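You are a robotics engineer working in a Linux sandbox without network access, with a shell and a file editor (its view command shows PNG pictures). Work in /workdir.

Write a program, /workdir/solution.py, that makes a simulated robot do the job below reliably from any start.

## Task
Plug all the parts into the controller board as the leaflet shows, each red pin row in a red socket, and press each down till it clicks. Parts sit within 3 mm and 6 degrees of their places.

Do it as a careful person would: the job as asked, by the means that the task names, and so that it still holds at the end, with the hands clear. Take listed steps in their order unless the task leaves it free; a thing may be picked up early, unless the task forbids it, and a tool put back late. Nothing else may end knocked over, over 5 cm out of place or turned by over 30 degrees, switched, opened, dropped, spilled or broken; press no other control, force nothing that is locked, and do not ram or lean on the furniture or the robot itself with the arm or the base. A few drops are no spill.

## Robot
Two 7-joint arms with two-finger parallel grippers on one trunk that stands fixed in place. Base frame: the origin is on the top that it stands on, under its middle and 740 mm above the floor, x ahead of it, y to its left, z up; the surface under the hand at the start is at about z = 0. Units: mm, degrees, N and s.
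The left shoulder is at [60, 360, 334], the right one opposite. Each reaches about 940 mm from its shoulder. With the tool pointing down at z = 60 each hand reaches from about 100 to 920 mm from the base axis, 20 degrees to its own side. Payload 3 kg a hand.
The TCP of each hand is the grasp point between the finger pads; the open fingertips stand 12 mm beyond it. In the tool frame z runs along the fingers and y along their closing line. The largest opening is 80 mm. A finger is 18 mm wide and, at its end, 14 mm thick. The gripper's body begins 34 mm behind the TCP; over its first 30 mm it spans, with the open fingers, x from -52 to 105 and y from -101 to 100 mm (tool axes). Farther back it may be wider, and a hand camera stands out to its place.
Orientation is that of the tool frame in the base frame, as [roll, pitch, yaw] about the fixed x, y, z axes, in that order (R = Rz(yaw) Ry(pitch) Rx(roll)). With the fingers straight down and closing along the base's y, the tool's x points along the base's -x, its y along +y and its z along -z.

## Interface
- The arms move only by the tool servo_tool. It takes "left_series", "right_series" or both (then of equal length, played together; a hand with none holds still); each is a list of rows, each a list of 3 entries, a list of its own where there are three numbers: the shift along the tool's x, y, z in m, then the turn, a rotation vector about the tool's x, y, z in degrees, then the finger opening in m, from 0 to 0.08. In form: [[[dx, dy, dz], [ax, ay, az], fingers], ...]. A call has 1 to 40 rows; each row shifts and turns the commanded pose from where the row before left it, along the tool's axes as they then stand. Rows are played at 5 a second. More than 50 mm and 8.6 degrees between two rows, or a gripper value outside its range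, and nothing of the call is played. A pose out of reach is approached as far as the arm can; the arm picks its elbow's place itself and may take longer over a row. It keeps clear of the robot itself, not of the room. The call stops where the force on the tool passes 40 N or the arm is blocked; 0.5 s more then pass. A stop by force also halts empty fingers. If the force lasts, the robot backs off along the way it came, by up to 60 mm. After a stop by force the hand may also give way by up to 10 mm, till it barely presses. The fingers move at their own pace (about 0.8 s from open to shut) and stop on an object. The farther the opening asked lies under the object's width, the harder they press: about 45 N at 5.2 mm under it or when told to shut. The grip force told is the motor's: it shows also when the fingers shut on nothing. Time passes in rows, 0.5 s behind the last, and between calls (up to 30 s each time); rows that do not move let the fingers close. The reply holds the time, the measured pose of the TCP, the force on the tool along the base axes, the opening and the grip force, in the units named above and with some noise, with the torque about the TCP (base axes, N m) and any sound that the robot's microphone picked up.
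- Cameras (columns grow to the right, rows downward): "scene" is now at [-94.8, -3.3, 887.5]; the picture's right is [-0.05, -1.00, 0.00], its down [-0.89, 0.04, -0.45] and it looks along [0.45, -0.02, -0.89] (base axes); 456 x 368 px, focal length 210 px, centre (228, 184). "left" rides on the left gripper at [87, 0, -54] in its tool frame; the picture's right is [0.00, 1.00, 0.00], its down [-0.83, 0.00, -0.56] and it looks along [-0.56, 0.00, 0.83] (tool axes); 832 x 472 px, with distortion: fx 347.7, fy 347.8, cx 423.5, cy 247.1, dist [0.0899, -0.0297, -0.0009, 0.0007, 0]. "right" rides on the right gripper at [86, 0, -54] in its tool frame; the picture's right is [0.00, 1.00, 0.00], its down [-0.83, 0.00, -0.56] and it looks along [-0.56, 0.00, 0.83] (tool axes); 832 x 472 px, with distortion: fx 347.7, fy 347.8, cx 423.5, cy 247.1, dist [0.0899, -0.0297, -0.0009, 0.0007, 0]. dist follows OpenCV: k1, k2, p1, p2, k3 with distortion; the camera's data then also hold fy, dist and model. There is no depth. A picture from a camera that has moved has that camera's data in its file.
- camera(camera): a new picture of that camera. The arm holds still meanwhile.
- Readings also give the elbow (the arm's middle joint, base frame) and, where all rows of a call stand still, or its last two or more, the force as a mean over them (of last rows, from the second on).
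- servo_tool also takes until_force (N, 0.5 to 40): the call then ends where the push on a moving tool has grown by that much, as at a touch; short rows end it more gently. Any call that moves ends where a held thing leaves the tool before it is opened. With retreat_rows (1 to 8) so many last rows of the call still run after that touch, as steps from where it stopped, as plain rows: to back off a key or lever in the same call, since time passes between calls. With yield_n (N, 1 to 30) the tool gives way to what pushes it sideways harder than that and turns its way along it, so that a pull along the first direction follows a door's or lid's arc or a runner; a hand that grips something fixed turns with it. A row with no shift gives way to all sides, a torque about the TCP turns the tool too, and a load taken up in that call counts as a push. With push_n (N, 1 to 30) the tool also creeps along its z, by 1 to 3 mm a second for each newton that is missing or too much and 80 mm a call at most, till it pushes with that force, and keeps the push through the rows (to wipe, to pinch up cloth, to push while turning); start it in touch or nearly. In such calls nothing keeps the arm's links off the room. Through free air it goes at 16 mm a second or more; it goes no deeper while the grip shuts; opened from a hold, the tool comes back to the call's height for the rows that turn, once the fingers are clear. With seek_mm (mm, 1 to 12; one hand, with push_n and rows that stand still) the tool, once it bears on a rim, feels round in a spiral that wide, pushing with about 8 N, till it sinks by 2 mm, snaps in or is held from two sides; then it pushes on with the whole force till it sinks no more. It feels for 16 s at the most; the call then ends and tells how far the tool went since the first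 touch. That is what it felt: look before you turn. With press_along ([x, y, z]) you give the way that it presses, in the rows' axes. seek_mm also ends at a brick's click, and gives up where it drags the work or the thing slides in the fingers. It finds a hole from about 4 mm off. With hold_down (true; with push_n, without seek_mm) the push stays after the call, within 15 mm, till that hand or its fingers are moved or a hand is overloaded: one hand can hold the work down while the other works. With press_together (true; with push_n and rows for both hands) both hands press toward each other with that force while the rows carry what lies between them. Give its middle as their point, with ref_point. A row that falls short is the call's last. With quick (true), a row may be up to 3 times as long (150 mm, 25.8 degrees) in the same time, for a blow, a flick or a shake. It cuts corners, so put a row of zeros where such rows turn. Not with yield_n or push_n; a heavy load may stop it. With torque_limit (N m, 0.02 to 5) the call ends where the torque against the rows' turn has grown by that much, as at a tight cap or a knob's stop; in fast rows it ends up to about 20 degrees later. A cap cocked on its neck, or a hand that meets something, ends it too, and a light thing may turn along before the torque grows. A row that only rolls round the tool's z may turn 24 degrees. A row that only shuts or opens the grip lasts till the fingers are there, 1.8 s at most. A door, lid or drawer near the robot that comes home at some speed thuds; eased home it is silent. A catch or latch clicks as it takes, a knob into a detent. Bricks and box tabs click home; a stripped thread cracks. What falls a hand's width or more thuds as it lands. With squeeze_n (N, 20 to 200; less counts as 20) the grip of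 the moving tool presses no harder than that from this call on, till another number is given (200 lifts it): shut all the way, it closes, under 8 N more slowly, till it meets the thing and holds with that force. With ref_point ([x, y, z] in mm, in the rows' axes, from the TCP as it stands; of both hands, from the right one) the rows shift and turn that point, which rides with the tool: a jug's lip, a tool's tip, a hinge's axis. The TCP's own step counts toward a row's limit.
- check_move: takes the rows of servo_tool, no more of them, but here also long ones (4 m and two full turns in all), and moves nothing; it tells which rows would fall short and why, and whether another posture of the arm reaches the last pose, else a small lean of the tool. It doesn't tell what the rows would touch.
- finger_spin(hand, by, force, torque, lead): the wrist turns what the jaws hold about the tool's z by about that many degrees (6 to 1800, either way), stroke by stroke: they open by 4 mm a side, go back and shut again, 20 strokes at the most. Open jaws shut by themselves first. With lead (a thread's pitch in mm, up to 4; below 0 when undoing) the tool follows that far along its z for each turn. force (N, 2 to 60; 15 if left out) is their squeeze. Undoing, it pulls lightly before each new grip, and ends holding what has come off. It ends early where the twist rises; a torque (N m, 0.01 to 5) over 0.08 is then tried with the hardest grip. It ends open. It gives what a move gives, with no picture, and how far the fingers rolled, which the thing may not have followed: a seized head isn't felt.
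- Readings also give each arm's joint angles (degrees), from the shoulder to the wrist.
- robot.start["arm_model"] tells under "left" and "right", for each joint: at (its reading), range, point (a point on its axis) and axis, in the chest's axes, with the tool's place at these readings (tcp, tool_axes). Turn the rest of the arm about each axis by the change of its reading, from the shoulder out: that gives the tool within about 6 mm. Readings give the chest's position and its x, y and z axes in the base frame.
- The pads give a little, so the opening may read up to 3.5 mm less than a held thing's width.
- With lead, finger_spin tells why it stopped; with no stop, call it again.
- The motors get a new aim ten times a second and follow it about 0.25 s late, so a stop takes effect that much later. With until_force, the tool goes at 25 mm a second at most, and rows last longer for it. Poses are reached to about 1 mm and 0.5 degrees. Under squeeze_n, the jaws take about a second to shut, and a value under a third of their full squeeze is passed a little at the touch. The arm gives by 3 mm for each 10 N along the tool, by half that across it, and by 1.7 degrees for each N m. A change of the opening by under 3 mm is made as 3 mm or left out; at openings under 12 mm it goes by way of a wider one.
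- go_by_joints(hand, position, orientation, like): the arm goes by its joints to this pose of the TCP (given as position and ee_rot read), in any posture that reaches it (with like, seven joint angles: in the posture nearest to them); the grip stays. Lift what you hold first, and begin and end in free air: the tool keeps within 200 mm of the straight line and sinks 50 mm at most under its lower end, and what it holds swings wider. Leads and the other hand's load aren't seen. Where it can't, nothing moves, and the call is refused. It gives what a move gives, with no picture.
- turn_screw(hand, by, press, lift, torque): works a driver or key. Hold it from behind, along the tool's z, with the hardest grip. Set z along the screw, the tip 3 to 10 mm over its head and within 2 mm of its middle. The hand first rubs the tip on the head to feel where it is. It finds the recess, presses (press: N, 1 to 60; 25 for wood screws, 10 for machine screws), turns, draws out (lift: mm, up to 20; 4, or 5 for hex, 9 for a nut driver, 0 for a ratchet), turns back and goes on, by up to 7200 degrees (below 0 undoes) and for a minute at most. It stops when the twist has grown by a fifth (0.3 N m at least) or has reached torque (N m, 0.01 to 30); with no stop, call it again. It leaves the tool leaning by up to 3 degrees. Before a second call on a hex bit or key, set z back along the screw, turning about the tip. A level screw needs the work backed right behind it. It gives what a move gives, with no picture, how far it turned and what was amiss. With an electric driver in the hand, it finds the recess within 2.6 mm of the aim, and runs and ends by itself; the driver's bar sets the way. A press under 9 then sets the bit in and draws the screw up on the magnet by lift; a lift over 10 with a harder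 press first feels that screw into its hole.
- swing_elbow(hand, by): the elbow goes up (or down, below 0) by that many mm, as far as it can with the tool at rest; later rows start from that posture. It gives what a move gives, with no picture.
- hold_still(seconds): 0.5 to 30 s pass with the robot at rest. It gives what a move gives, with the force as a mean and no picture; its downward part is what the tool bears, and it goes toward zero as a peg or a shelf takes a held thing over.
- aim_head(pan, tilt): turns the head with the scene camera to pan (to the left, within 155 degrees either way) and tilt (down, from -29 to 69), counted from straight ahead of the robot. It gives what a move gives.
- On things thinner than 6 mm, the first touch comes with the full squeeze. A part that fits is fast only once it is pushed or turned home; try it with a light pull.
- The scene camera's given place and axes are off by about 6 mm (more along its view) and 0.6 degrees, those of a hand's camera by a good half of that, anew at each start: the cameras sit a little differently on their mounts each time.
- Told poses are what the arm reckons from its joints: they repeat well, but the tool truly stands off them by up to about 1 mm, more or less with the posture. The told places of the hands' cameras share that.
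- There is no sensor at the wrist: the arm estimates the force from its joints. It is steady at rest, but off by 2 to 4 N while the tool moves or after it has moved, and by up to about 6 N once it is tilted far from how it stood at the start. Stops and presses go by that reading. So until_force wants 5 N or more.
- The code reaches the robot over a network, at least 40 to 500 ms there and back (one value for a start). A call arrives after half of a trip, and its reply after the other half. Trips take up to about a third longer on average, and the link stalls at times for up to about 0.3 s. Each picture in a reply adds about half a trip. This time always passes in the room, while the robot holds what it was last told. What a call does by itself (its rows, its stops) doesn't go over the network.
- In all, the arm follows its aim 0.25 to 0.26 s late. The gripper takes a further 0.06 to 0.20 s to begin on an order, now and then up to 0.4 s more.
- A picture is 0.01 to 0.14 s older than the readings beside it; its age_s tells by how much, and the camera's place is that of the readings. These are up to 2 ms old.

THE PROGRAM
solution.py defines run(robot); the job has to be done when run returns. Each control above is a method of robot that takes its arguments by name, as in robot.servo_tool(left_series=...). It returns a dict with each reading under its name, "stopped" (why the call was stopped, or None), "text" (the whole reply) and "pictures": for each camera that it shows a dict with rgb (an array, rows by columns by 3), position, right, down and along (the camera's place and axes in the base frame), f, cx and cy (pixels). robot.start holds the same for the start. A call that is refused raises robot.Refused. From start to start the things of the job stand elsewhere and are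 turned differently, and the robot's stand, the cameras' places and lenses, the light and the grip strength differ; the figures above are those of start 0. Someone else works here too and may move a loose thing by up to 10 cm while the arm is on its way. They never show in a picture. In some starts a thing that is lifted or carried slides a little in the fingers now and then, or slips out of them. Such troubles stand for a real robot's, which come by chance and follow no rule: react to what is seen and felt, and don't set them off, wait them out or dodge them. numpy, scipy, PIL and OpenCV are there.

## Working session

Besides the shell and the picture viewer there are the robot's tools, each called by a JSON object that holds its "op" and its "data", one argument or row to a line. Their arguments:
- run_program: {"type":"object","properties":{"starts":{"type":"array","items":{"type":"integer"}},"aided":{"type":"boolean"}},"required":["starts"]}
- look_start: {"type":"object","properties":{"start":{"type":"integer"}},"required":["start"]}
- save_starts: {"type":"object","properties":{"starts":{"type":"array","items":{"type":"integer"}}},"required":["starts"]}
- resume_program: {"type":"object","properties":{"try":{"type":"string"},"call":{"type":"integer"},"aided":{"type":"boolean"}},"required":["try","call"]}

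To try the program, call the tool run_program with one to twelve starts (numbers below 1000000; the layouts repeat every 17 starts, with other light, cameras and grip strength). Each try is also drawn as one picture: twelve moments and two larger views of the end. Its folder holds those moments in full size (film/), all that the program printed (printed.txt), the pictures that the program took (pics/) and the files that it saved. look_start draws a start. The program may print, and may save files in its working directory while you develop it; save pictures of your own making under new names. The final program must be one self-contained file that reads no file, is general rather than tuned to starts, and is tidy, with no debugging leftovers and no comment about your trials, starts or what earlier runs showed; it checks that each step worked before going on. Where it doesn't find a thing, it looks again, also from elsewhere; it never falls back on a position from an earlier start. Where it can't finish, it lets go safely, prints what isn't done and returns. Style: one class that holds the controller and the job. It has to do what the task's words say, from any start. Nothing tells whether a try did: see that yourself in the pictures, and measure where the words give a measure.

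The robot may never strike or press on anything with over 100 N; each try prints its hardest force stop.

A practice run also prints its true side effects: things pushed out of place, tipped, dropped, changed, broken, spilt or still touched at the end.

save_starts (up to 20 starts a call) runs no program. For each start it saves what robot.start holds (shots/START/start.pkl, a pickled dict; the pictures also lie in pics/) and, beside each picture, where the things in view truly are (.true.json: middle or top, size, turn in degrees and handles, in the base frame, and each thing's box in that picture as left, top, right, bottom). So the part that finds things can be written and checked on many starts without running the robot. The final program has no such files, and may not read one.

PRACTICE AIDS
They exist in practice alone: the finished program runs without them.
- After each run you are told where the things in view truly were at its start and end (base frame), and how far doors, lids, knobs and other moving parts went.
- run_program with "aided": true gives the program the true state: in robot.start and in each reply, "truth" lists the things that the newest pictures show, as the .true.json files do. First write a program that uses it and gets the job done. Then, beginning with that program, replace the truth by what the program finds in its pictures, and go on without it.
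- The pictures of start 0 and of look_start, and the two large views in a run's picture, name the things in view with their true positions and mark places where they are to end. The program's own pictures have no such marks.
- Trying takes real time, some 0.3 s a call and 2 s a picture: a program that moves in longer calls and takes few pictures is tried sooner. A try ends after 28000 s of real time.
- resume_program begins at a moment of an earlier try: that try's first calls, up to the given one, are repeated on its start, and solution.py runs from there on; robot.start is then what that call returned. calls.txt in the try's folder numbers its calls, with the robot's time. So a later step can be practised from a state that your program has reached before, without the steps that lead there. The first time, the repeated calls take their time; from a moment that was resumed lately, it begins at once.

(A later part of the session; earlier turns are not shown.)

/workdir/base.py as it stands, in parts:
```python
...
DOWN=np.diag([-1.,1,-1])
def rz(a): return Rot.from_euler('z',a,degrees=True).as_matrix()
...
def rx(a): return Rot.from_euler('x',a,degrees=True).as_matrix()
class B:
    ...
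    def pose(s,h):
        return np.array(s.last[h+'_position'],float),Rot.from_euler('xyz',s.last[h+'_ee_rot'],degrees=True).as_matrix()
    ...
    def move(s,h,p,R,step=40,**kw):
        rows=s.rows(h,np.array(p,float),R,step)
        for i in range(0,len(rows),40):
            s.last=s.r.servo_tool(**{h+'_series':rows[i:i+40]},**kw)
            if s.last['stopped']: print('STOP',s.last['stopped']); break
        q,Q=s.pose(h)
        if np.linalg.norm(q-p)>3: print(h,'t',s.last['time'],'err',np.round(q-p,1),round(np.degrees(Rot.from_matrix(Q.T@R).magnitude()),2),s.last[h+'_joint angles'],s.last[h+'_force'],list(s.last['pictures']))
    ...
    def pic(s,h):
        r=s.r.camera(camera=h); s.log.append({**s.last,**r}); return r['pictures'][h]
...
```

{"op": "run_program", "data": {
  "starts": [0,13,16],
  "aided": true
}}

```text
start 0: the program ran to its end; ended at 80 s after 73 calls; force stops 15, the hardest at 49 N; side effects: none; picture: runs/006_start0/film.png
truly, at the start (base frame, mm): stepper driver middle [492.0, 163.0, 7.0], turned 45.0 degrees; processor module middle [303.0, 268.0, 20.0], turned -90.0 degrees; display module middle [247.0, 262.0, 22.0], turned -90.0 degrees; heater relay middle [478.0, -93.0, 13.0], turned -171.0 degrees; long terminal plug middle [198.0, -121.0, 13.0], turned -6.0 degrees; controller leaflet middle [612.0, 46.0, 133.0], turned -89.0 degrees; yellow duster middle [513.0, -432.0, 23.0], its own corners [[556.0, -410.0, 1.0], [473.0, -333.0, 1.0], [529.0, -382.0, 31.0], [515.0, -518.0, 1.0]], 21% lying open
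truly, at the end (base frame, mm): processor module middle [302.0, 267.0, 20.0], turned -90.0 degrees; display module middle [246.0, 261.0, 21.0], turned -90.0 degrees; heater relay middle [472.0, -104.0, 13.0], turned -132.0 degrees; long terminal plug middle [195.0, -121.0, 12.0], turned -5.0 degrees; menu knob middle [242.0, -152.0, 27.0], turned -90.0 degrees; controller board middle [331.0, 39.0, 27.0], turned -91.0 degrees; controller kit board middle [331.0, 39.0, 10.0], turned -90.0 degrees; yellow duster middle [513.0, -432.0, 23.0], its own corners [[556.0, -410.0, 1.0], [473.0, -333.0, 1.0], [529.0, -382.0, 31.0], [515.0, -518.0, 1.0]], 21% lying open; controller leaflet middle [654.0, -8.0, 133.0], turned -90.0 degrees
4, -0.7, 25.0] []
STOP stopped in row 4 (right hand): the force on the tool passed its limit at 45 N (the readings are from after the stop); the commanded pose is now the measured one
right t 48.4 err [-23.6   6.1   2.7] 30.83 [-9.5, 24.7, 23.4, 146.3, -20.3, 11.4, -43.7] [-0.9, 0.3, 2.2] []
STOP stopped in row 5 (right hand): the force on the tool passed its limit at 40 N (the readings are from after the stop); the commanded pose is now the measured one
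right t 51.1 err [-10.2 -62.   27.9] 17.36 [12.2, 31.2, 18.2, 124.6, -26.5, 44.5, -14.7] [-1.1, -1.2, -0.4] []
STOP stopped in row 6 (right hand): the force on the tool passed its limit at 40 N (the readings are from after the stop); the commanded pose is now the measured one
right t 57.6 err [19.9  0.8 22. ] 14.11 [22.2, 34.3, 15.2, 119.4, -21.2, 49.3, -1.4] [-0.4, 0.4, -1.5] []
STOP stopped in row 6 (right hand): the force on the tool passed its limit at 45 N (the readings are from after the stop); the commanded pose is now the measured one
right t 59.7 err [22.3  5.4  8.1] 8.01 [13.1, 28.3, 20.0, 136.8, -29.9, 15.6, -23.2] [2.0, -3.1, 0.8] []
STOP stopped in row 7 (right hand): the force on the tool passed its limit at 45 N (the readings are from after the stop); the commanded pose is now the measured one
right t 66.3 err [38.4 95.6 38. ] 29.17 [20.2, 18.7, 1.8, 145.5, -14.9, 32.5, 0.3] [-0.6, -1.8, 2.6] []
STOP stopped in row 6 (right hand): the force on the tool passed its limit at 40 N (the readings are from after the stop); the commanded pose is now the measured one
right t 68.2 err [29.3 45.3 11.2] 28.1 [8.6, 14.7, 3.8, 159.3, -23.4, 11.4, -28.8] [-0.6, -0.8, -0.9] []
STOP stopped in row 3 (right hand): the force on the tool passed its limit at 40 N (the readings are from after the stop); the commanded pose is now the measured one
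right t 69.5 err [-9.1 77.2  8.1] 55.68 [7.9, 14.6, 2.3, 160.5, -21.1, 8.3, -23.8] [-0.9, 0.2, 0.3] []
STOP stopped in row 6 (right hand): the force on the tool passed its limit at 40 N (the readings are from after the stop); the commanded pose is now the measured one
right t 72.9 err [ 36.1 -45.1  15.6] 8.53 [22.2, 16.0, 17.3, 152.7, -21.0, 38.6, 1.0] [0.4, -0.7, 0.0] []
right t 78.8 err [  0.1   0.  -38. ] 0.0 [2.9, 12.4, 32.6, 170.3, -56.6, 1.2, -48.4] [-0.4, -0.3, -2.5] []
right t 79.6 err [-206.9  203.4 -284.8] 139.95 [2.9, 12.4, 32.6, 170.3, -56.6, 1.2, -48.3] [-0.5, -0.3, -2.4] []
{'cam': 50.2397027015686, 'servo': 128.34746956825256} 29 178.6666965484619 23:18:01

start 13: the program ran to its end; ended at 94 s after 94 calls; force stops 20, the hardest at 58 N; side effects: none; picture: runs/006_start13/film.png
truly, at the start (base frame, mm): stepper driver middle [476.0, 190.0, 11.0], turned 179.0 degrees; stepper driver middle [419.0, 352.0, 12.0], turned 88.0 degrees; processor module middle [303.0, 268.0, 20.0], turned -90.0 degrees; card reader middle [415.0, -215.0, 19.0], turned 0.0 degrees; display module middle [211.0, 213.0, 17.0], turned -56.0 degrees; heater relay middle [415.0, -150.0, 28.0], turned -90.0 degrees; red fuse middle [454.0, -119.0, 12.0], turned -1.0 degrees; controller leaflet middle [626.0, 21.0, 133.0], turned -88.0 degrees; controller board middle [333.0, 40.0, 27.0], turned -90.0 degrees; controller kit board middle [333.0, 40.0, 10.0], turned -90.0 degrees; yellow duster middle [513.0, -432.0, 23.0], its own corners [[556.0, -410.0, 1.0], [473.0, -333.0, 1.0], [529.0, -382.0, 31.0], [515.0, -518.0, 1.0]], 21% lying open
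truly, at the end (base frame, mm): stepper driver middle [353.0, 240.0, 24.0], turned -90.0 degrees; processor module middle [303.0, 268.0, 20.0], turned -90.0 degrees; display module middle [210.0, 213.0, 17.0], turned -56.0 degrees; heater relay middle [415.0, -151.0, 28.0], turned -92.0 degrees; long terminal plug middle [286.0, -153.0, 26.0], turned -80.0 degrees; menu knob middle [255.0, -173.0, 27.0], turned -69.0 degrees; controller board middle [332.0, 39.0, 27.0], turned -91.0 degrees; controller kit board middle [332.0, 40.0, 10.0], turned -90.0 degrees; yellow duster middle [513.0, -432.0, 23.0], its own corners [[556.0, -410.0, 1.0], [473.0, -333.0, 1.0], [529.0, -382.0, 31.0], [515.0, -518.0, 1.0]], 21% lying open; controller leaflet middle [644.0, 15.0, 133.0], turned -91.0 degrees
 are from after the stop); the commanded pose is now the measured one
right t 67.2 err [30.5 14.7 19.9] 7.23 [31.3, 25.1, 5.4, 133.9, -19.9, 47.6, -5.7] [-0.5, -0.9, 2.4] []
STOP stopped in row 6 (right hand): the force on the tool passed its limit at 52 N (the readings are from after the stop); the commanded pose is now the measured one
right t 69.1 err [33.  -0.5  9.6] 13.43 [23.0, 15.8, 7.6, 153.5, -23.5, 13.1, -26.9] [3.7, -0.9, 3.4] []
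right t 72.0 err [-2.9  0.1 -1.2] 1.08 [37.3, 16.3, -7.7, 160.2, 0.5, -0.8, 29.6] [-4.9, 1.3, 2.0] []
STOP stopped in row 9 (right hand): the force on the tool passed its limit at 40 N (the readings are from after the stop); the commanded pose is now the measured one
right t 75.2 err [ 18.2 -14.4  17.4] 15.31 [44.0, 20.3, -2.3, 143.8, -8.4, 42.1, 3.0] [-0.2, -0.1, 1.8] []
STOP stopped in row 7 (right hand): the force on the tool passed its limit at 40 N (the readings are from after the stop); the commanded pose is now the measured one
right t 82.6 err [-52.9  69.3  41. ] 43.46 [-6.0, 13.9, 33.6, 158.8, -44.3, 27.7, -30.0] [-2.7, -4.0, 3.3] []
STOP stopped in row 3 (right hand): the force on the tool passed its limit at 40 N (the readings are from after the stop); the commanded pose is now the measured one
right t 83.9 err [-12.6  27.5  12.8] 8.64 [-11.3, 15.5, 21.7, 162.5, -58.4, 7.4, -27.6] [-4.2, -4.2, -0.8] []
STOP stopped in row 4 (right hand): the force on the tool passed its limit at 40 N (the readings are from after the stop); the commanded pose is now the measured one
right t 85.3 err [-43.4  61.2   8.4] 77.44 [-7.8, 15.8, 15.4, 162.2, -58.1, 4.1, -12.3] [-1.8, -3.5, 7.8] []
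STOP stopped in row 5 (right hand): the force on the tool passed its limit at 45 N (the readings are from after the stop); the commanded pose is now the measured one
right t 88.2 err [ 39.2 -48.6  26.2] 12.44 [-4.8, 16.6, 41.0, 154.5, -33.9, 39.1, 3.5] [-3.2, -5.0, 2.9] []
STOP stopped in row 2 (right hand): the force on the tool passed its limit at 40 N (the readings are from after the stop); the commanded pose is now the measured one
right t 89.2 err [ 54.  -53.    7.4] 33.74 [-5.3, 14.3, 41.9, 157.3, -35.0, 34.5, 2.6] [-4.0, -0.9, 7.2] []
right t 92.8 err [ -0.5   0.4 -39.5] 0.1 [-4.7, 14.9, 37.6, 168.9, -63.6, 3.1, -44.2] [0.1, -0.5, 1.3] []
right t 93.6 err [-206.   202.9 -286.5] 140.07 [-4.6, 14.9, 37.6, 168.9, -63.6, 3.1, -44.2] [0.1, -0.5, 1.3] []
{'cam': 64.16677284240723, 'servo': 175.29493975639343} 38 239.55468010902405 23:18:58

start 16: the program ran to its end; ended at 121 s after 87 calls; force stops 20, the hardest at 61 N; side effects: none; picture: runs/006_start16/film.png
truly, at the start (base frame, mm): stepper driver middle [411.0, 295.0, 24.0], turned -90.0 degrees; stepper driver middle [459.0, 198.0, 15.0], turned 1.0 degrees; processor module middle [303.0, 268.0, 20.0], turned -90.0 degrees; card reader middle [496.0, -234.0, 6.0], turned -87.0 degrees; display module middle [193.0, 219.0, 13.0], turned -90.0 degrees; heater relay middle [415.0, -150.0, 28.0], turned -90.0 degrees; red fuse middle [423.0, -94.0, 12.0], turned 116.0 degrees; blue fuse middle [485.0, -172.0, 2.0], turned 77.0 degrees; controller leaflet middle [625.0, 28.0, 133.0], turned -90.0 degrees; controller board middle [333.0, 40.0, 27.0], turned -90.0 degrees; controller kit board middle [333.0, 40.0, 10.0], turned -90.0 degrees; yellow duster middle [513.0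, -432.0, 23.0], its own corners [[556.0, -410.0, 1.0], [474.0, -333.0, 1.0], [529.0, -382.0, 31.0], [515.0, -518.0, 1.0]], 21% lying open
truly, at the end (base frame, mm): stepper driver middle [345.0, 182.0, 17.0], turned 80.0 degrees; processor module middle [302.0, 267.0, 19.0], turned -90.0 degrees; display module middle [193.0, 219.0, 13.0], turned -90.0 degrees; heater relay middle [333.0, -125.0, 32.0], turned -151.0 degrees; long terminal plug middle [291.0, -132.0, 34.0], turned 64.0 degrees; menu knob middle [254.0, -170.0, 27.0], turned -79.0 degrees; controller board middle [332.0, 39.0, 27.0], turned -91.0 degrees; controller kit board middle [332.0, 39.0, 10.0], turned -90.0 degrees; controller leaflet middle [634.0, 41.0, 133.0], turned -89.0 degrees; yellow duster middle [513.0, -432.0, 23.0], its own corners [[556.0, -410.0, 1.0], [474.0, -333.0, 1.0], [529.0, -382.0, 31.0], [515.0, -518.0, 1.0]], 21% lying open
from after the stop); the commanded pose is now the measured one
right t 72.2 err [ 41.  -36.9  27.3] 15.26 [21.3, 25.7, 7.5, 129.7, -20.2, 44.2, -21.1] [3.2, -1.0, 1.7] []
right t 75.6 err [-3.1 -1.2 -2.9] 0.55 [8.8, 22.0, 20.5, 149.7, -18.2, 6.8, -43.9] [-0.6, 0.7, -0.5] []
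STOP stopped in row 9 (right hand): the force on the tool passed its limit at 53 N (the readings are from after the stop); the commanded pose is now the measured one
right t 83.5 err [ 11.2 -17.7  22.2] 7.95 [41.9, 35.5, -3.7, 115.5, -6.8, 58.2, -9.7] [0.5, -1.4, -1.6] []
STOP stopped in row 7 (right hand): the force on the tool passed its limit at 45 N (the readings are from after the stop); the commanded pose is now the measured one
right t 86.3 err [16.9 -4.2 10.7] 10.18 [30.6, 25.3, 6.8, 137.2, -8.0, 18.8, -37.7] [2.1, -2.0, 0.9] []
STOP stopped in row 9 (right hand): the force on the tool passed its limit at 40 N (the readings are from after the stop); the commanded pose is now the measured one
right t 93.8 err [42.2 14.6 25.6] 18.36 [51.3, 21.7, -9.3, 139.1, 1.9, 42.7, -4.6] [-1.2, -0.3, 0.4] []
STOP stopped in row 5 (right hand): the force on the tool passed its limit at 40 N (the readings are from after the stop); the commanded pose is now the measured one
right t 103.3 err [-78.2 109.9  63.8] 67.04 [-9.7, 6.4, 44.9, 166.3, -26.5, 15.6, -60.0] [-1.6, -0.1, -0.5] []
STOP stopped in row 2 (right hand): the force on the tool passed its limit at 40 N (the readings are from after the stop); the commanded pose is now the measured one
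right t 104.9 err [-50.5  95.3  40.4] 29.88 [-9.8, 7.1, 41.8, 166.9, -29.5, 12.4, -57.7] [0.3, -1.7, -1.1] []
STOP stopped in row 14 (right hand): the force on the tool passed its limit at 40 N (the readings are from after the stop); the commanded pose is now the measured one
right t 108.8 err [-21.1  30.4   8.8] 25.93 [18.4, 14.9, -10.7, 166.6, -33.8, -6.3, 16.0] [-0.6, -1.0, -1.9] []
STOP stopped in row 5 (right hand): the force on the tool passed its limit at 40 N (the readings are from after the stop); the commanded pose is now the measured one
right t 112.5 err [ 55.3 -75.9  30. ] 24.97 [8.2, 9.6, 22.5, 160.4, -21.3, 26.8, 8.4] [-1.6, -0.1, 4.8] []
right t 119.3 err [  0.1   0.2 -39. ] 0.3 [0.9, 13.5, 33.7, 169.4, -60.1, 1.9, -45.9] [-0.7, -1.3, 0.1] []
right t 120.4 err [-206.1  204.3 -286. ] 139.96 [0.9, 13.6, 33.7, 169.4, -60.1, 1.8, -45.8] [-0.7, -1.3, 0.1] []
{'cam': 74.59341931343079, 'servo': 185.4068660736084} 35 260.0840907096863 23:19:19
```

```bash
cd /workdir; cat > util.py <<'EOF'
import numpy as np,cv2,pickle
def proj(p,X):
    X=np.atleast_2d(X); R=np.array([p['right'],p['down'],p['along']])
    c=(X-p['position'])@R.T; x,y=c[:,0]/c[:,2],c[:,1]/c[:,2]
    if 'dist' in p:
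        k1,k2,p1,p2,k3=p['dist']; r=x*x+y*y; f=1+k1*r+k2*r*r+k3*r**3
        x,y=x*f+2*p1*x*y+p2*(r+2*x*x),y*f+p1*(r+2*y*y)+2*p2*x*y
    return np.c_[x*p['f']+p['cx'],y*p.get('fy',p['f'])+p['cy']]
def grid(ims,n):
    ims=list(ims)
    while len(ims)%n: ims.append(ims[0]*0)
    return np.vstack([np.hstack(ims[i:i+n]) for i in range(0,len(ims),n)])
EOF
python3 -c "
from util import *
out=[]
for s in (0,13,16):
  for i,l in enumerate(pickle.load(open(f'runs/006_start{s}/log.pkl','rb'))):
    if 'target' not in l: continue
    p=list(l['pictures'].values())[0]; c=np.array(l['target']['centre'])
    u,v=proj(p,c)[0]; d=(c-p['position'])@p['along']
    if not(60<u<770 and 50<v<340): continue
    r=max(l['target']['size'])*0.75*347/d
    M=np.array([[-110/r,0,110+u*110/r],[0,-110/r,110+v*110/r]])
    im=cv2.warpAffine(p['rgb'],M,(220,220),flags=cv2.INTER_CUBIC)[...,::-1].copy()
    out.append((l['target']['name'],cv2.putText(im,f'{s}:{i}',(2,14),0,0.5,(0,255,255),1)))
out.sort(key=lambda a:a[0]); print(len(out))
cv2.imwrite('pics/m1.png',grid([o[1] for o in out],9))
"
```

```text
80
```

View /workdir/pics/m1.png

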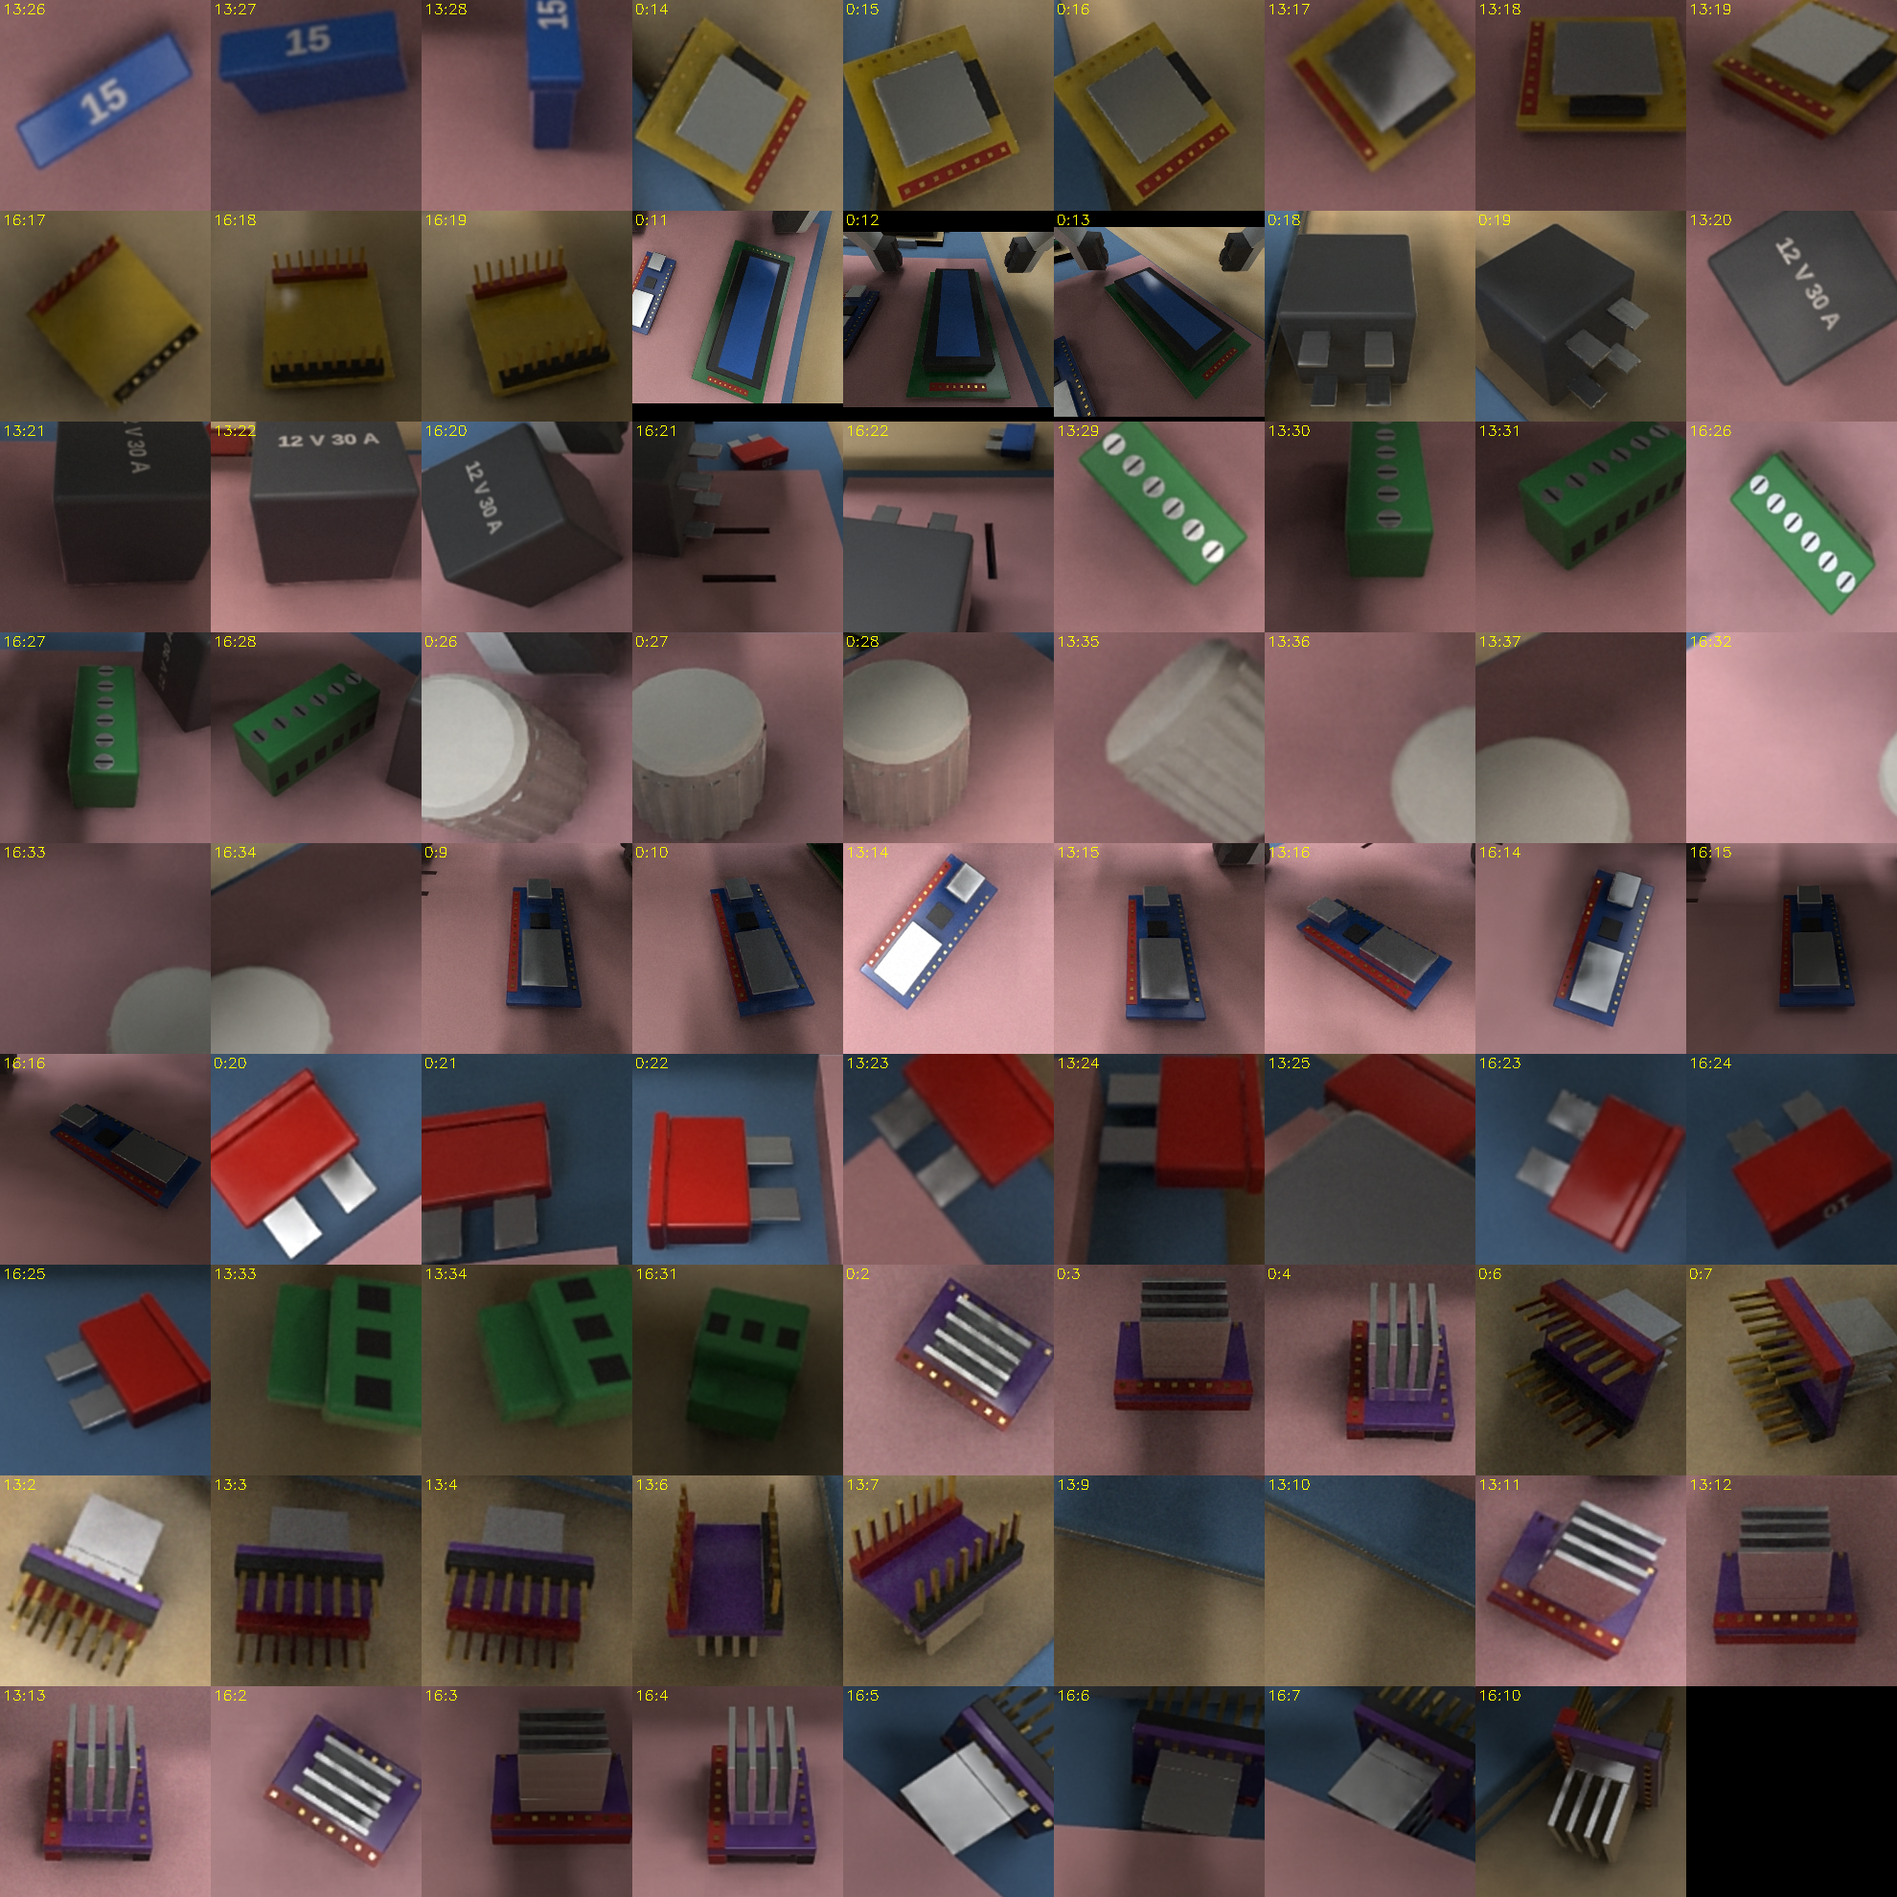

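```bash
cd /workdir
python3 -c "
from util import *
from base import *
L=pickle.load(open('runs/005_start1/log.pkl','rb'))
out=[]
for i,ax,off in ((1,1,0),(2,0,0),(5,2,-36)):
    l=L[i]; p=l['pictures']['right']; P=np.array(l['left_position']); R=Rot.from_euler('xyz',l['left_ee_rot'],degrees=True).as_matrix()
    a,b=[k for k in range(3) if k!=ax]
    u=np.arange(-130,130,.4); v=np.arange(-220,40,.4) if ax!=2 else np.arange(-130,130,.4)
    U,V=np.meshgrid(u,v); X=np.zeros(U.shape+(3,)); X[...,a]=U; X[...,b]=V; X[...,ax]=off
    uv=proj(p,X.reshape(-1,3)@R.T+P).reshape(U.shape+(2,)).astype(np.float32)
    im=cv2.remap(p['rgb'],uv[...,0],uv[...,1],cv2.INTER_CUBIC)[...,::-1].copy()
    im=(255*(im/255.)**.7).astype(np.uint8)
    for g in range(-220,131,20):
        x=int((g+130)/.4); y=int((g-v[0])/.4)
        cv2.line(im,(x,0),(x,650),(0,200,0) if g else (0,0,255),1); cv2.line(im,(0,y),(650,y),(0,200,0) if g else (0,0,255),1)
        cv2.putText(im,str(g),(x,12),0,.35,(0,255,255)); cv2.putText(im,str(g),(0,y),0,.35,(0,255,255))
    out.append(im); print((p['position']-P)@R)
cv2.imwrite('pics/m1.png',np.hstack(out))
"
```

```text
[  -0.7090373  -281.30166595   -1.5       ]
[ 3.00699129e+02 -1.34980464e+00  4.56530487e-02]
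[ -0.33450071  -0.56625962 190.70151405]
```

View /workdir/pics/m1.png

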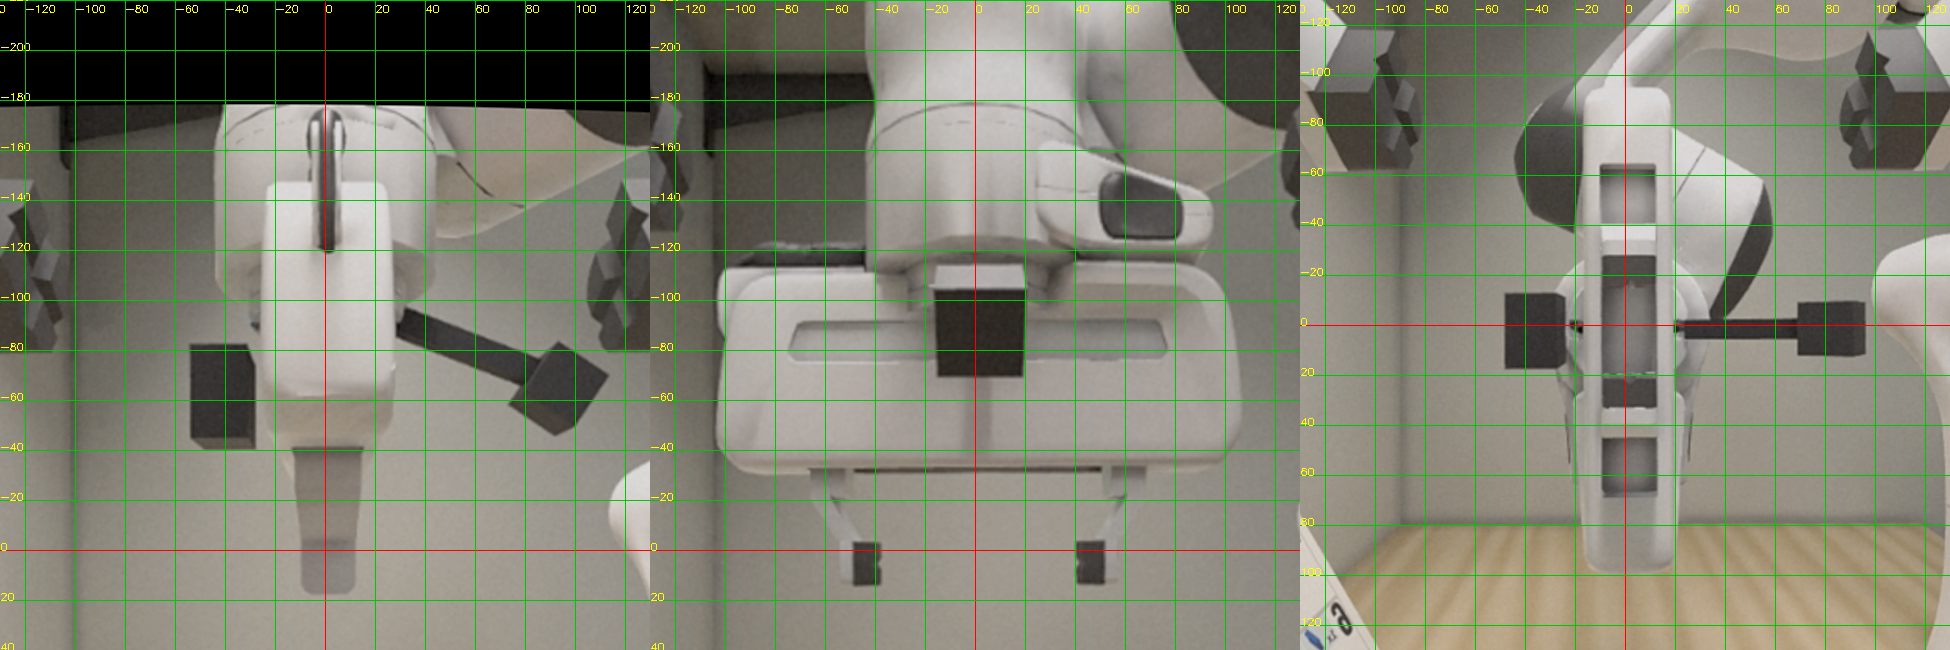

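```bash
cd /workdir
cat > kin.py <<'EOF'
import numpy as np
from scipy.spatial.transform import Rotation
def unit(v): return v/np.maximum(np.linalg.norm(v,axis=-1,keepdims=True),1e-9)
def dot(a,b): return (a*b).sum(-1)
def angle_about(axis,a,b): return np.degrees(np.arctan2(dot(np.cross(a,b),axis),dot(a,b)))
def raw_angles(a2,a3,a4,a5,a6,a7,ty):
    up=np.array([0,0,1.]); y=np.array([0,1.,0])
    return np.stack([angle_about(up,y,a2),angle_about(a2,up,a3),angle_about(a3,a2,a4),angle_about(a4,a3,a5),angle_about(a5,a4,a6),angle_about(a6,a5,a7),angle_about(a7,a6,ty)],-1)
def arm(start,h):
    m=start['arm_model'][h]; P=np.array(m['point'])+start['chest position']; A=np.array(m['axis'])
    sign=np.ones(7); sign[0]=np.sign(A[0,2]); sign[2]=np.sign(A[2]@(P[2]-P[1])); sign[4]=np.sign(A[4]@(P[4]-P[3]))
    T=np.array(m['tool_axes']); sign[6]=np.sign(A[6]@T[2])
    C=A*sign[:,None]
    zero=np.array(m['at'])-sign*raw_angles(C[1],C[2],C[3],C[4],C[5],C[6],T[1])
    return dict(S=P[0],sign=sign,zero=zero,range=np.array(m['range']),tool=np.linalg.norm(np.array(m['tcp'])+start['chest position']-P[6]))
def ik(a,p,R,n=120):
    psi=np.arange(n)*2*np.pi/n
    e1=np.cos(psi)[:,None]*R[:,0]+np.sin(psi)[:,None]*R[:,1]; a7=R[:,2]
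    d=p-a['tool']*a7-88*e1-a['S']
    q4=np.radians(np.arange(174,27,-1.)); al=384+316*np.cos(q4)+82.5*np.sin(q4); be=82.5*np.cos(q4)-82.5-316*np.sin(q4)
    D=np.linalg.norm(d,axis=1); tab=np.hypot(al,be)
    q,al,be=[np.interp(D,tab,v) for v in (q4,al,be)]
    m,k=dot(d,e1),d@a7; c=al/np.hypot(m,k); ok=(np.abs(c)<1)&(D>tab[0])&(D<tab[-1])
    out=[]
    for s in (1,-1):
        phi=np.arctan2(k,m)+s*np.arccos(np.clip(c,-1,1))
        a5=np.cos(phi)[:,None]*e1+np.sin(phi)[:,None]*a7; b5=(d-al[:,None]*a5)/be[:,None]
        a3=np.cos(q)[:,None]*a5-np.sin(q)[:,None]*b5
        for t in (1,-1):
            out.append(raw_angles(t*unit(np.cross([0,0,1.],a3)),a3,np.cross(a5,b5),a5,np.cross(e1,a7),a7,R[:,1])[ok])
    q=np.vstack(out)*a['sign']+a['zero']; mid=a['range'].mean(1)
    q=(q-mid+180)%360-180+mid
    return q[((q>a['range'][:,0])&(q<a['range'][:,1])).all(1)]
def best(a,p,R,near=None):
    q=ik(a,np.array(p,float),R)
    if not len(q): return None
    room=np.minimum(q-a['range'][:,0],a['range'][:,1]-q)
    cost=(np.maximum(0,20-room)**2).sum(1)/50+(q[:,2]/40)**2+(q[:,0]/70)**2+(q[:,4]/90)**2
    return q[np.argmin(cost)]
EOF
python3 -c "
from kin import *; import pickle
from base import *
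d=pickle.load(open('shots/0/start.pkl','rb'))
L=pickle.load(open('runs/005_start1/log.pkl','rb'))
for h in ('left','right'):
    a=arm(d,h); print(a)
    for l in L[::2]:
        R=Rot.from_euler('xyz',l[h+'_ee_rot'],degrees=True).as_matrix()
        q=ik(a,np.array(l[h+'_position']),R,1440); j=np.array(l[h+'_joint angles'])
        print(len(q),np.round(q[np.argmin(np.abs(q-j).max(1))]-j,1),j,np.round(best(a,l[h+'_position'],R)))
"
cat > e1.py <<'EOF'
import time
def run(robot):
    b=B(robot); A={h:arm(robot.start,h) for h in ('left','right')}
    def go(h,p,R,like=None):
        q=best(A[h],p,R) if like is None else like
        t=b.last['time']; w=time.time()
        try: b.last=robot.go_by_joints(hand=h,position=list(map(float,p)),orientation=Rot.from_matrix(R).as_euler('xyz',degrees=True).tolist(),like=list(map(float,q)))
        except robot.Refused as e: print('REFUSED',e); return
        P,Q=b.pose(h)
        print('go',h,round(b.last['time']-t,1),'wall',round(time.time()-w,1),np.round(P-p,1),round(np.degrees(Rot.from_matrix(Q.T@R).magnitude()),2),np.round(q),b.last[h+'_joint angles'],b.last['stopped'])
    def still(h):
        b.last=robot.servo_tool(**{h+'_series':[[[0,0,0],[0,0,0],b.grip[h]/1000]]*3}); print('  still',b.last[h+'_position'],b.last[h+'_ee_rot'],b.last[h+'_joint angles'],b.last['time'])
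    go('right',[400,-300,330],DOWN); still('right')
    print(b.last['text'])
    go('left',[400,300,330],DOWN); still('left')
    go('left',[350,200,150],rz(90)@DOWN); still('left')
    q=ik(A['left'],np.array([350,200,150.]),rz(90)@DOWN); q=q[np.argmin(np.abs(q[:,2]-70)+np.abs(q[:,0])*.1)]
    go('left',[350,200,150],rz(90)@DOWN,q); still('left'); still('left')
    b.move('left',[350,200,100],rz(90)@DOWN,step=10); still('left')
    b.move('left',[350,200,150],rz(90)@DOWN,step=10); still('left')
    P=np.array([330,0,280.])
    for name,aL,aR,rL,rR,gl,gr in (('facing crossed',-80,80,0,90,20,10),('120 crossed',-60,60,-90,0,20,10),('90 crossed',-45,45,90,0,20,10),('90 parallel',-45,45,90,-90,20,12)):
        print(name)
        RL=rx(aL)@rz(rL)@DOWN; RR=rx(aR)@rz(rR)@DOWN
        b.grip={'left':gl,'right':gr}; still('left'); still('right')
        go('left',P-RL[:,2]*10,RL); go('right',P-RR[:,2]*90,RR)
        r=robot.check_move(right_series=[[[0,0,.005],[0,0,0],gr/1000]]*20); print(r['text'][:600], list(r))
        for k,dz in enumerate((40,15,10,5,3,3,3)):
            b.last=robot.servo_tool(right_series=[[[0,0,dz/1000],[0,0,0],gr/1000]],until_force=8)
            print('  ',np.round((b.pose('right')[0]-P)@RR,1),b.last['right_force'],b.last['left_force'],b.last['stopped'])
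            if b.last['stopped']: break
        b.pic('right')
        b.move('right',P-RR[:,2]*100,RR); go('right',[400,-300,330],DOWN)
    pickle.dump(b.log,open('log.pkl','wb'))
EOF
cat base.py kin.py e1.py > solution.py
```

```text
{'S': array([ 59.8, 360.1, 334. ]), 'sign': array([-1.,  1., -1.,  1., -1.,  1., -1.]), 'zero': array([-0.00398114, -0.00301907,  0.00671851, -0.00547965, -0.00535644,
       -0.00122308,  0.00551426]), 'range': array([[-164.,  164.],
       [ -99.,   99.],
       [-164.,  164.],
       [   6.,  174.],
       [-164.,  164.],
       [ -33.,  179.],
       [-209.,  119.]]), 'tool': np.float64(100.0002499996875)}
800 [-15.7  11.8  17.1   6.4  -4.3 -17.8   3.5] [ 10.8 -16.3  29.7 139.3   9.7  55.3  34. ] [ 50.  -3.  -9. 146.  -1.  37.  42.]
568 [-28.1   8.2  31.3   6.4   1.2 -17.5  -0. ] [ -4.7 -19.4  44.2 138.4  15.9  57.1 118.8] [-44. -33.  86. 142.  45.  51.  99.]
568 [-28.5   8.3  31.5   6.3   1.1 -17.5  -0. ] [ -4.6 -19.4  44.3 138.5  16.   57.  118.8] [-44. -33.  86. 142.  45.  50.  99.]
2450 [11.7  7.1  4.7 -8.8 14.8 -7.8 -1.3] [  27.4   -8.1   -9.9  156.2  104.3   80.  -149.9] [-46.  84.  72. 145. -70. -18. -30.]
{'S': array([  59.8, -359.9,  334. ]), 'sign': array([1., 1., 1., 1., 1., 1., 1.]), 'zero': array([-0.00446488, -0.00281735,  0.0048731 , -0.00243208, -0.00581091,
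       -0.00055923, -0.0016504 ]), 'range': array([[-164.,  164.],
       [ -99.,   99.],
       [-164.,  164.],
       [   6.,  174.],
       [-164.,  164.],
       [ -33.,  179.],
       [-209.,  119.]]), 'tool': np.float64(100.00009999995)}
1415 [ 24.   10.6  -4.8  -2.2  23.7 -19.8 -17. ] [ 70.1 -63.1 -61.6 163.3  13.1  33.8 -83. ] [  60.  -25.  -33.  156.   78.   42. -126.]
1606 [ 25.7   9.9  -5.9  -3.8  25.4 -19.5 -18.8] [ 74.3 -62.7 -62.1 163.6  13.3  29.4 -81.7] [  76.  -27.  -44.  155.   79.   34. -126.]
1605 [ 25.6  10.   -6.   -3.8  25.4 -19.5 -18.9] [ 74.3 -62.7 -62.  163.6  13.3  29.4 -81.6] [  75.  -27.  -44.  155.   79.   35. -126.]
770 [ -8.6  12.4  12.9   2.3   9.  -14.2  -6.1] [ 51.5 -17.2  -7.4 134.8  18.   48.1 -56.7] [ 40.  -5.   8. 137.  27.  34. -63.]
```

{"op": "run_program", "data": {
  "starts": [1],
  "aided": true
}}

```text
start 1: the program ran to its end; ended at 100 s after 62 calls; force stops 0; side effects: none; picture: runs/007_start1/film.png
truly, at the start (base frame, mm): stepper driver middle [474.0, 311.0, 7.0], turned -151.0 degrees; processor module middle [303.0, 268.0, 20.0], turned -90.0 degrees; card reader middle [475.0, -230.0, 11.0], turned 95.0 degrees; display module middle [247.0, 262.0, 22.0], turned -90.0 degrees; heater relay middle [415.0, -150.0, 28.0], turned -90.0 degrees; red fuse middle [484.0, -90.0, 2.0], turned 44.0 degrees; controller leaflet middle [614.0, 42.0, 133.0], turned -91.0 degrees; controller board middle [333.0, 40.0, 27.0], turned -90.0 degrees; controller kit board middle [333.0, 40.0, 10.0], turned -90.0 degrees; yellow duster middle [513.0, -432.0, 23.0], its own corners [[556.0, -410.0, 1.0], [474.0, -333.0, 1.0], [529.0, -382.0, 31.0], [515.0, -518.0, 1.0]], 21% lying open
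truly, at the end (base frame, mm): stepper driver middle [474.0, 311.0, 7.0], turned -151.0 degrees; processor module middle [303.0, 268.0, 20.0], turned -90.0 degrees; card reader middle [475.0, -230.0, 11.0], turned 95.0 degrees; display module middle [247.0, 262.0, 22.0], turned -90.0 degrees; heater relay middle [415.0, -150.0, 28.0], turned -90.0 degrees; red fuse middle [484.0, -90.0, 2.0], turned 44.0 degrees; blue fuse middle [412.0, -98.0, 12.0], turned 78.0 degrees; short terminal plug middle [327.0, -306.0, 7.0], turned -34.0 degrees; controller board middle [333.0, 40.0, 27.0], turned -90.0 degrees; controller kit board middle [333.0, 40.0, 10.0], turned -90.0 degrees; controller leaflet middle [614.0, 42.0, 133.0], turned -91.0 degrees; yellow duster middle [513.0, -432.0, 23.0], its own corners [[556.0, -410.0, 1.0], [474.0, -333.0, 1.0], [529.0, -382.0, 31.0], [515.0, -518.0, 1.0]], 21% lying open
.5] [1.0, 3.8, 3.3] [-1.0, -3.2, -4.0] None
   [  0.9  -0.2 -34.9] [0.6, 0.9, 1.0] [-0.9, -3.3, -4.0] None
   [  0.   -0.1 -25.1] [-0.1, 1.6, 2.0] [-1.0, -3.3, -4.0] None
   [ -0.1   0.1 -20. ] [-1.0, 3.3, 2.0] [-1.0, -3.2, -4.0] None
   [ -0.1  -0.1 -16.8] [-0.8, 3.0, 4.2] [-0.9, -3.2, -3.9] None
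   [ -0.2  -0.2 -13.8] [-0.5, 2.4, 2.0] [-1.0, -3.3, -3.9] None
   [  0.4  -0.1 -10.9] [0.1, 1.7, 2.2] [-1.0, -3.1, -4.0] None
go right 2.7 wall 3.0 [ 0.4 -0.1  0. ] 0.3 [  8. -26.   2. 163.   1.  43.   9.] [7.6, -36.8, 2.1, 153.6, 1.6, 63.0, 8.5] None
90 crossed
  still [330.0, 8.6, 284.9] [-179.9, 59.9, 90.3] [22.8, -23.5, 20.9, 158.8, 101.7, 46.0, -126.6] 73.0
  still [400.3, -299.8, 330.0] [179.8, 0.2, -179.9] [7.6, -36.8, 2.1, 153.6, 1.6, 63.0, 8.5] 74.2
go left 6.0 wall 6.4 [-0.1  0.  -0.1] 0.1 [ -25.   29.   62.  142.  -89.  -13. -150.] [-59.2, 13.1, 89.5, 139.0, -121.9, -30.8, -110.9] None
go right 2.1 wall 2.4 [ 0.  -0.1  0.1] 0.22 [ 60. -17.  -7. 154.  80.  24. -18.] [38.3, -37.9, 1.3, 161.2, 58.3, 40.8, -1.4] None
every row is in reach ['stopped', 'text', 'every row is in reach', 'truth', 'pictures']
   [ -1.    0.7 -72.3] [-0.5, 1.9, 2.7] [-1.1, -1.7, -3.3] stopped in row 1 (right hand): the force on the tool changed by as much as was asked (hand on the other arm); the commanded pose now lies on the row's line, as far along as the tool got
go right 2.1 wall 1.8 [ 0.3 -0.1 -0.3] 0.24 [  8. -26.   2. 163.   1.  43.   9.] [7.4, -36.5, 2.3, 153.4, 1.7, 63.3, 8.4] None
90 parallel
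  still [330.6, 8.4, 285.4] [179.9, -45.3, -89.7] [-59.0, 13.9, 89.0, 139.4, -121.8, -30.2, -111.6] 88.3
  still [400.3, -300.1, 330.0] [179.9, -0.1, -179.9] [7.4, -36.6, 2.4, 153.4, 1.7, 63.3, 8.4] 89.5
go left 0.8 wall 0.7 [0.3 0.2 0. ] 0.38 [ -25.   29.   62.  142.  -89.  -13. -150.] [-59.3, 13.5, 89.5, 139.2, -121.8, -30.5, -111.2] None
go right 2.7 wall 2.7 [-0.4 -0.2 -0.7] 0.23 [ 60. -17.  -7. 154.  80.  24.  72.] [38.0, -37.9, 1.5, 161.3, 59.0, 40.9, 88.3] None
every row is in reach ['stopped', 'text', 'every row is in reach', 'truth', 'pictures']
   [ -0.4  -0.6 -50.1] [0.8, 2.4, 1.3] [-1.6, -2.5, -4.1] None
   [ -0.    0.2 -47.9] [0.3, 2.9, 2.6] [-1.2, -1.8, -4.7] stopped in row 1 (right hand): the force on the tool changed by as much as was asked (hand on the other arm); the commanded pose now lies on the row's line, as far along as the tool got
go right 2.7 wall 3.0 [ 0.1 -0.1  0.4] 0.1 [  8. -26.   2. 163.   1.  43.   9.] [8.0, -36.7, 1.9, 153.5, 1.2, 63.2, 9.0] None
```

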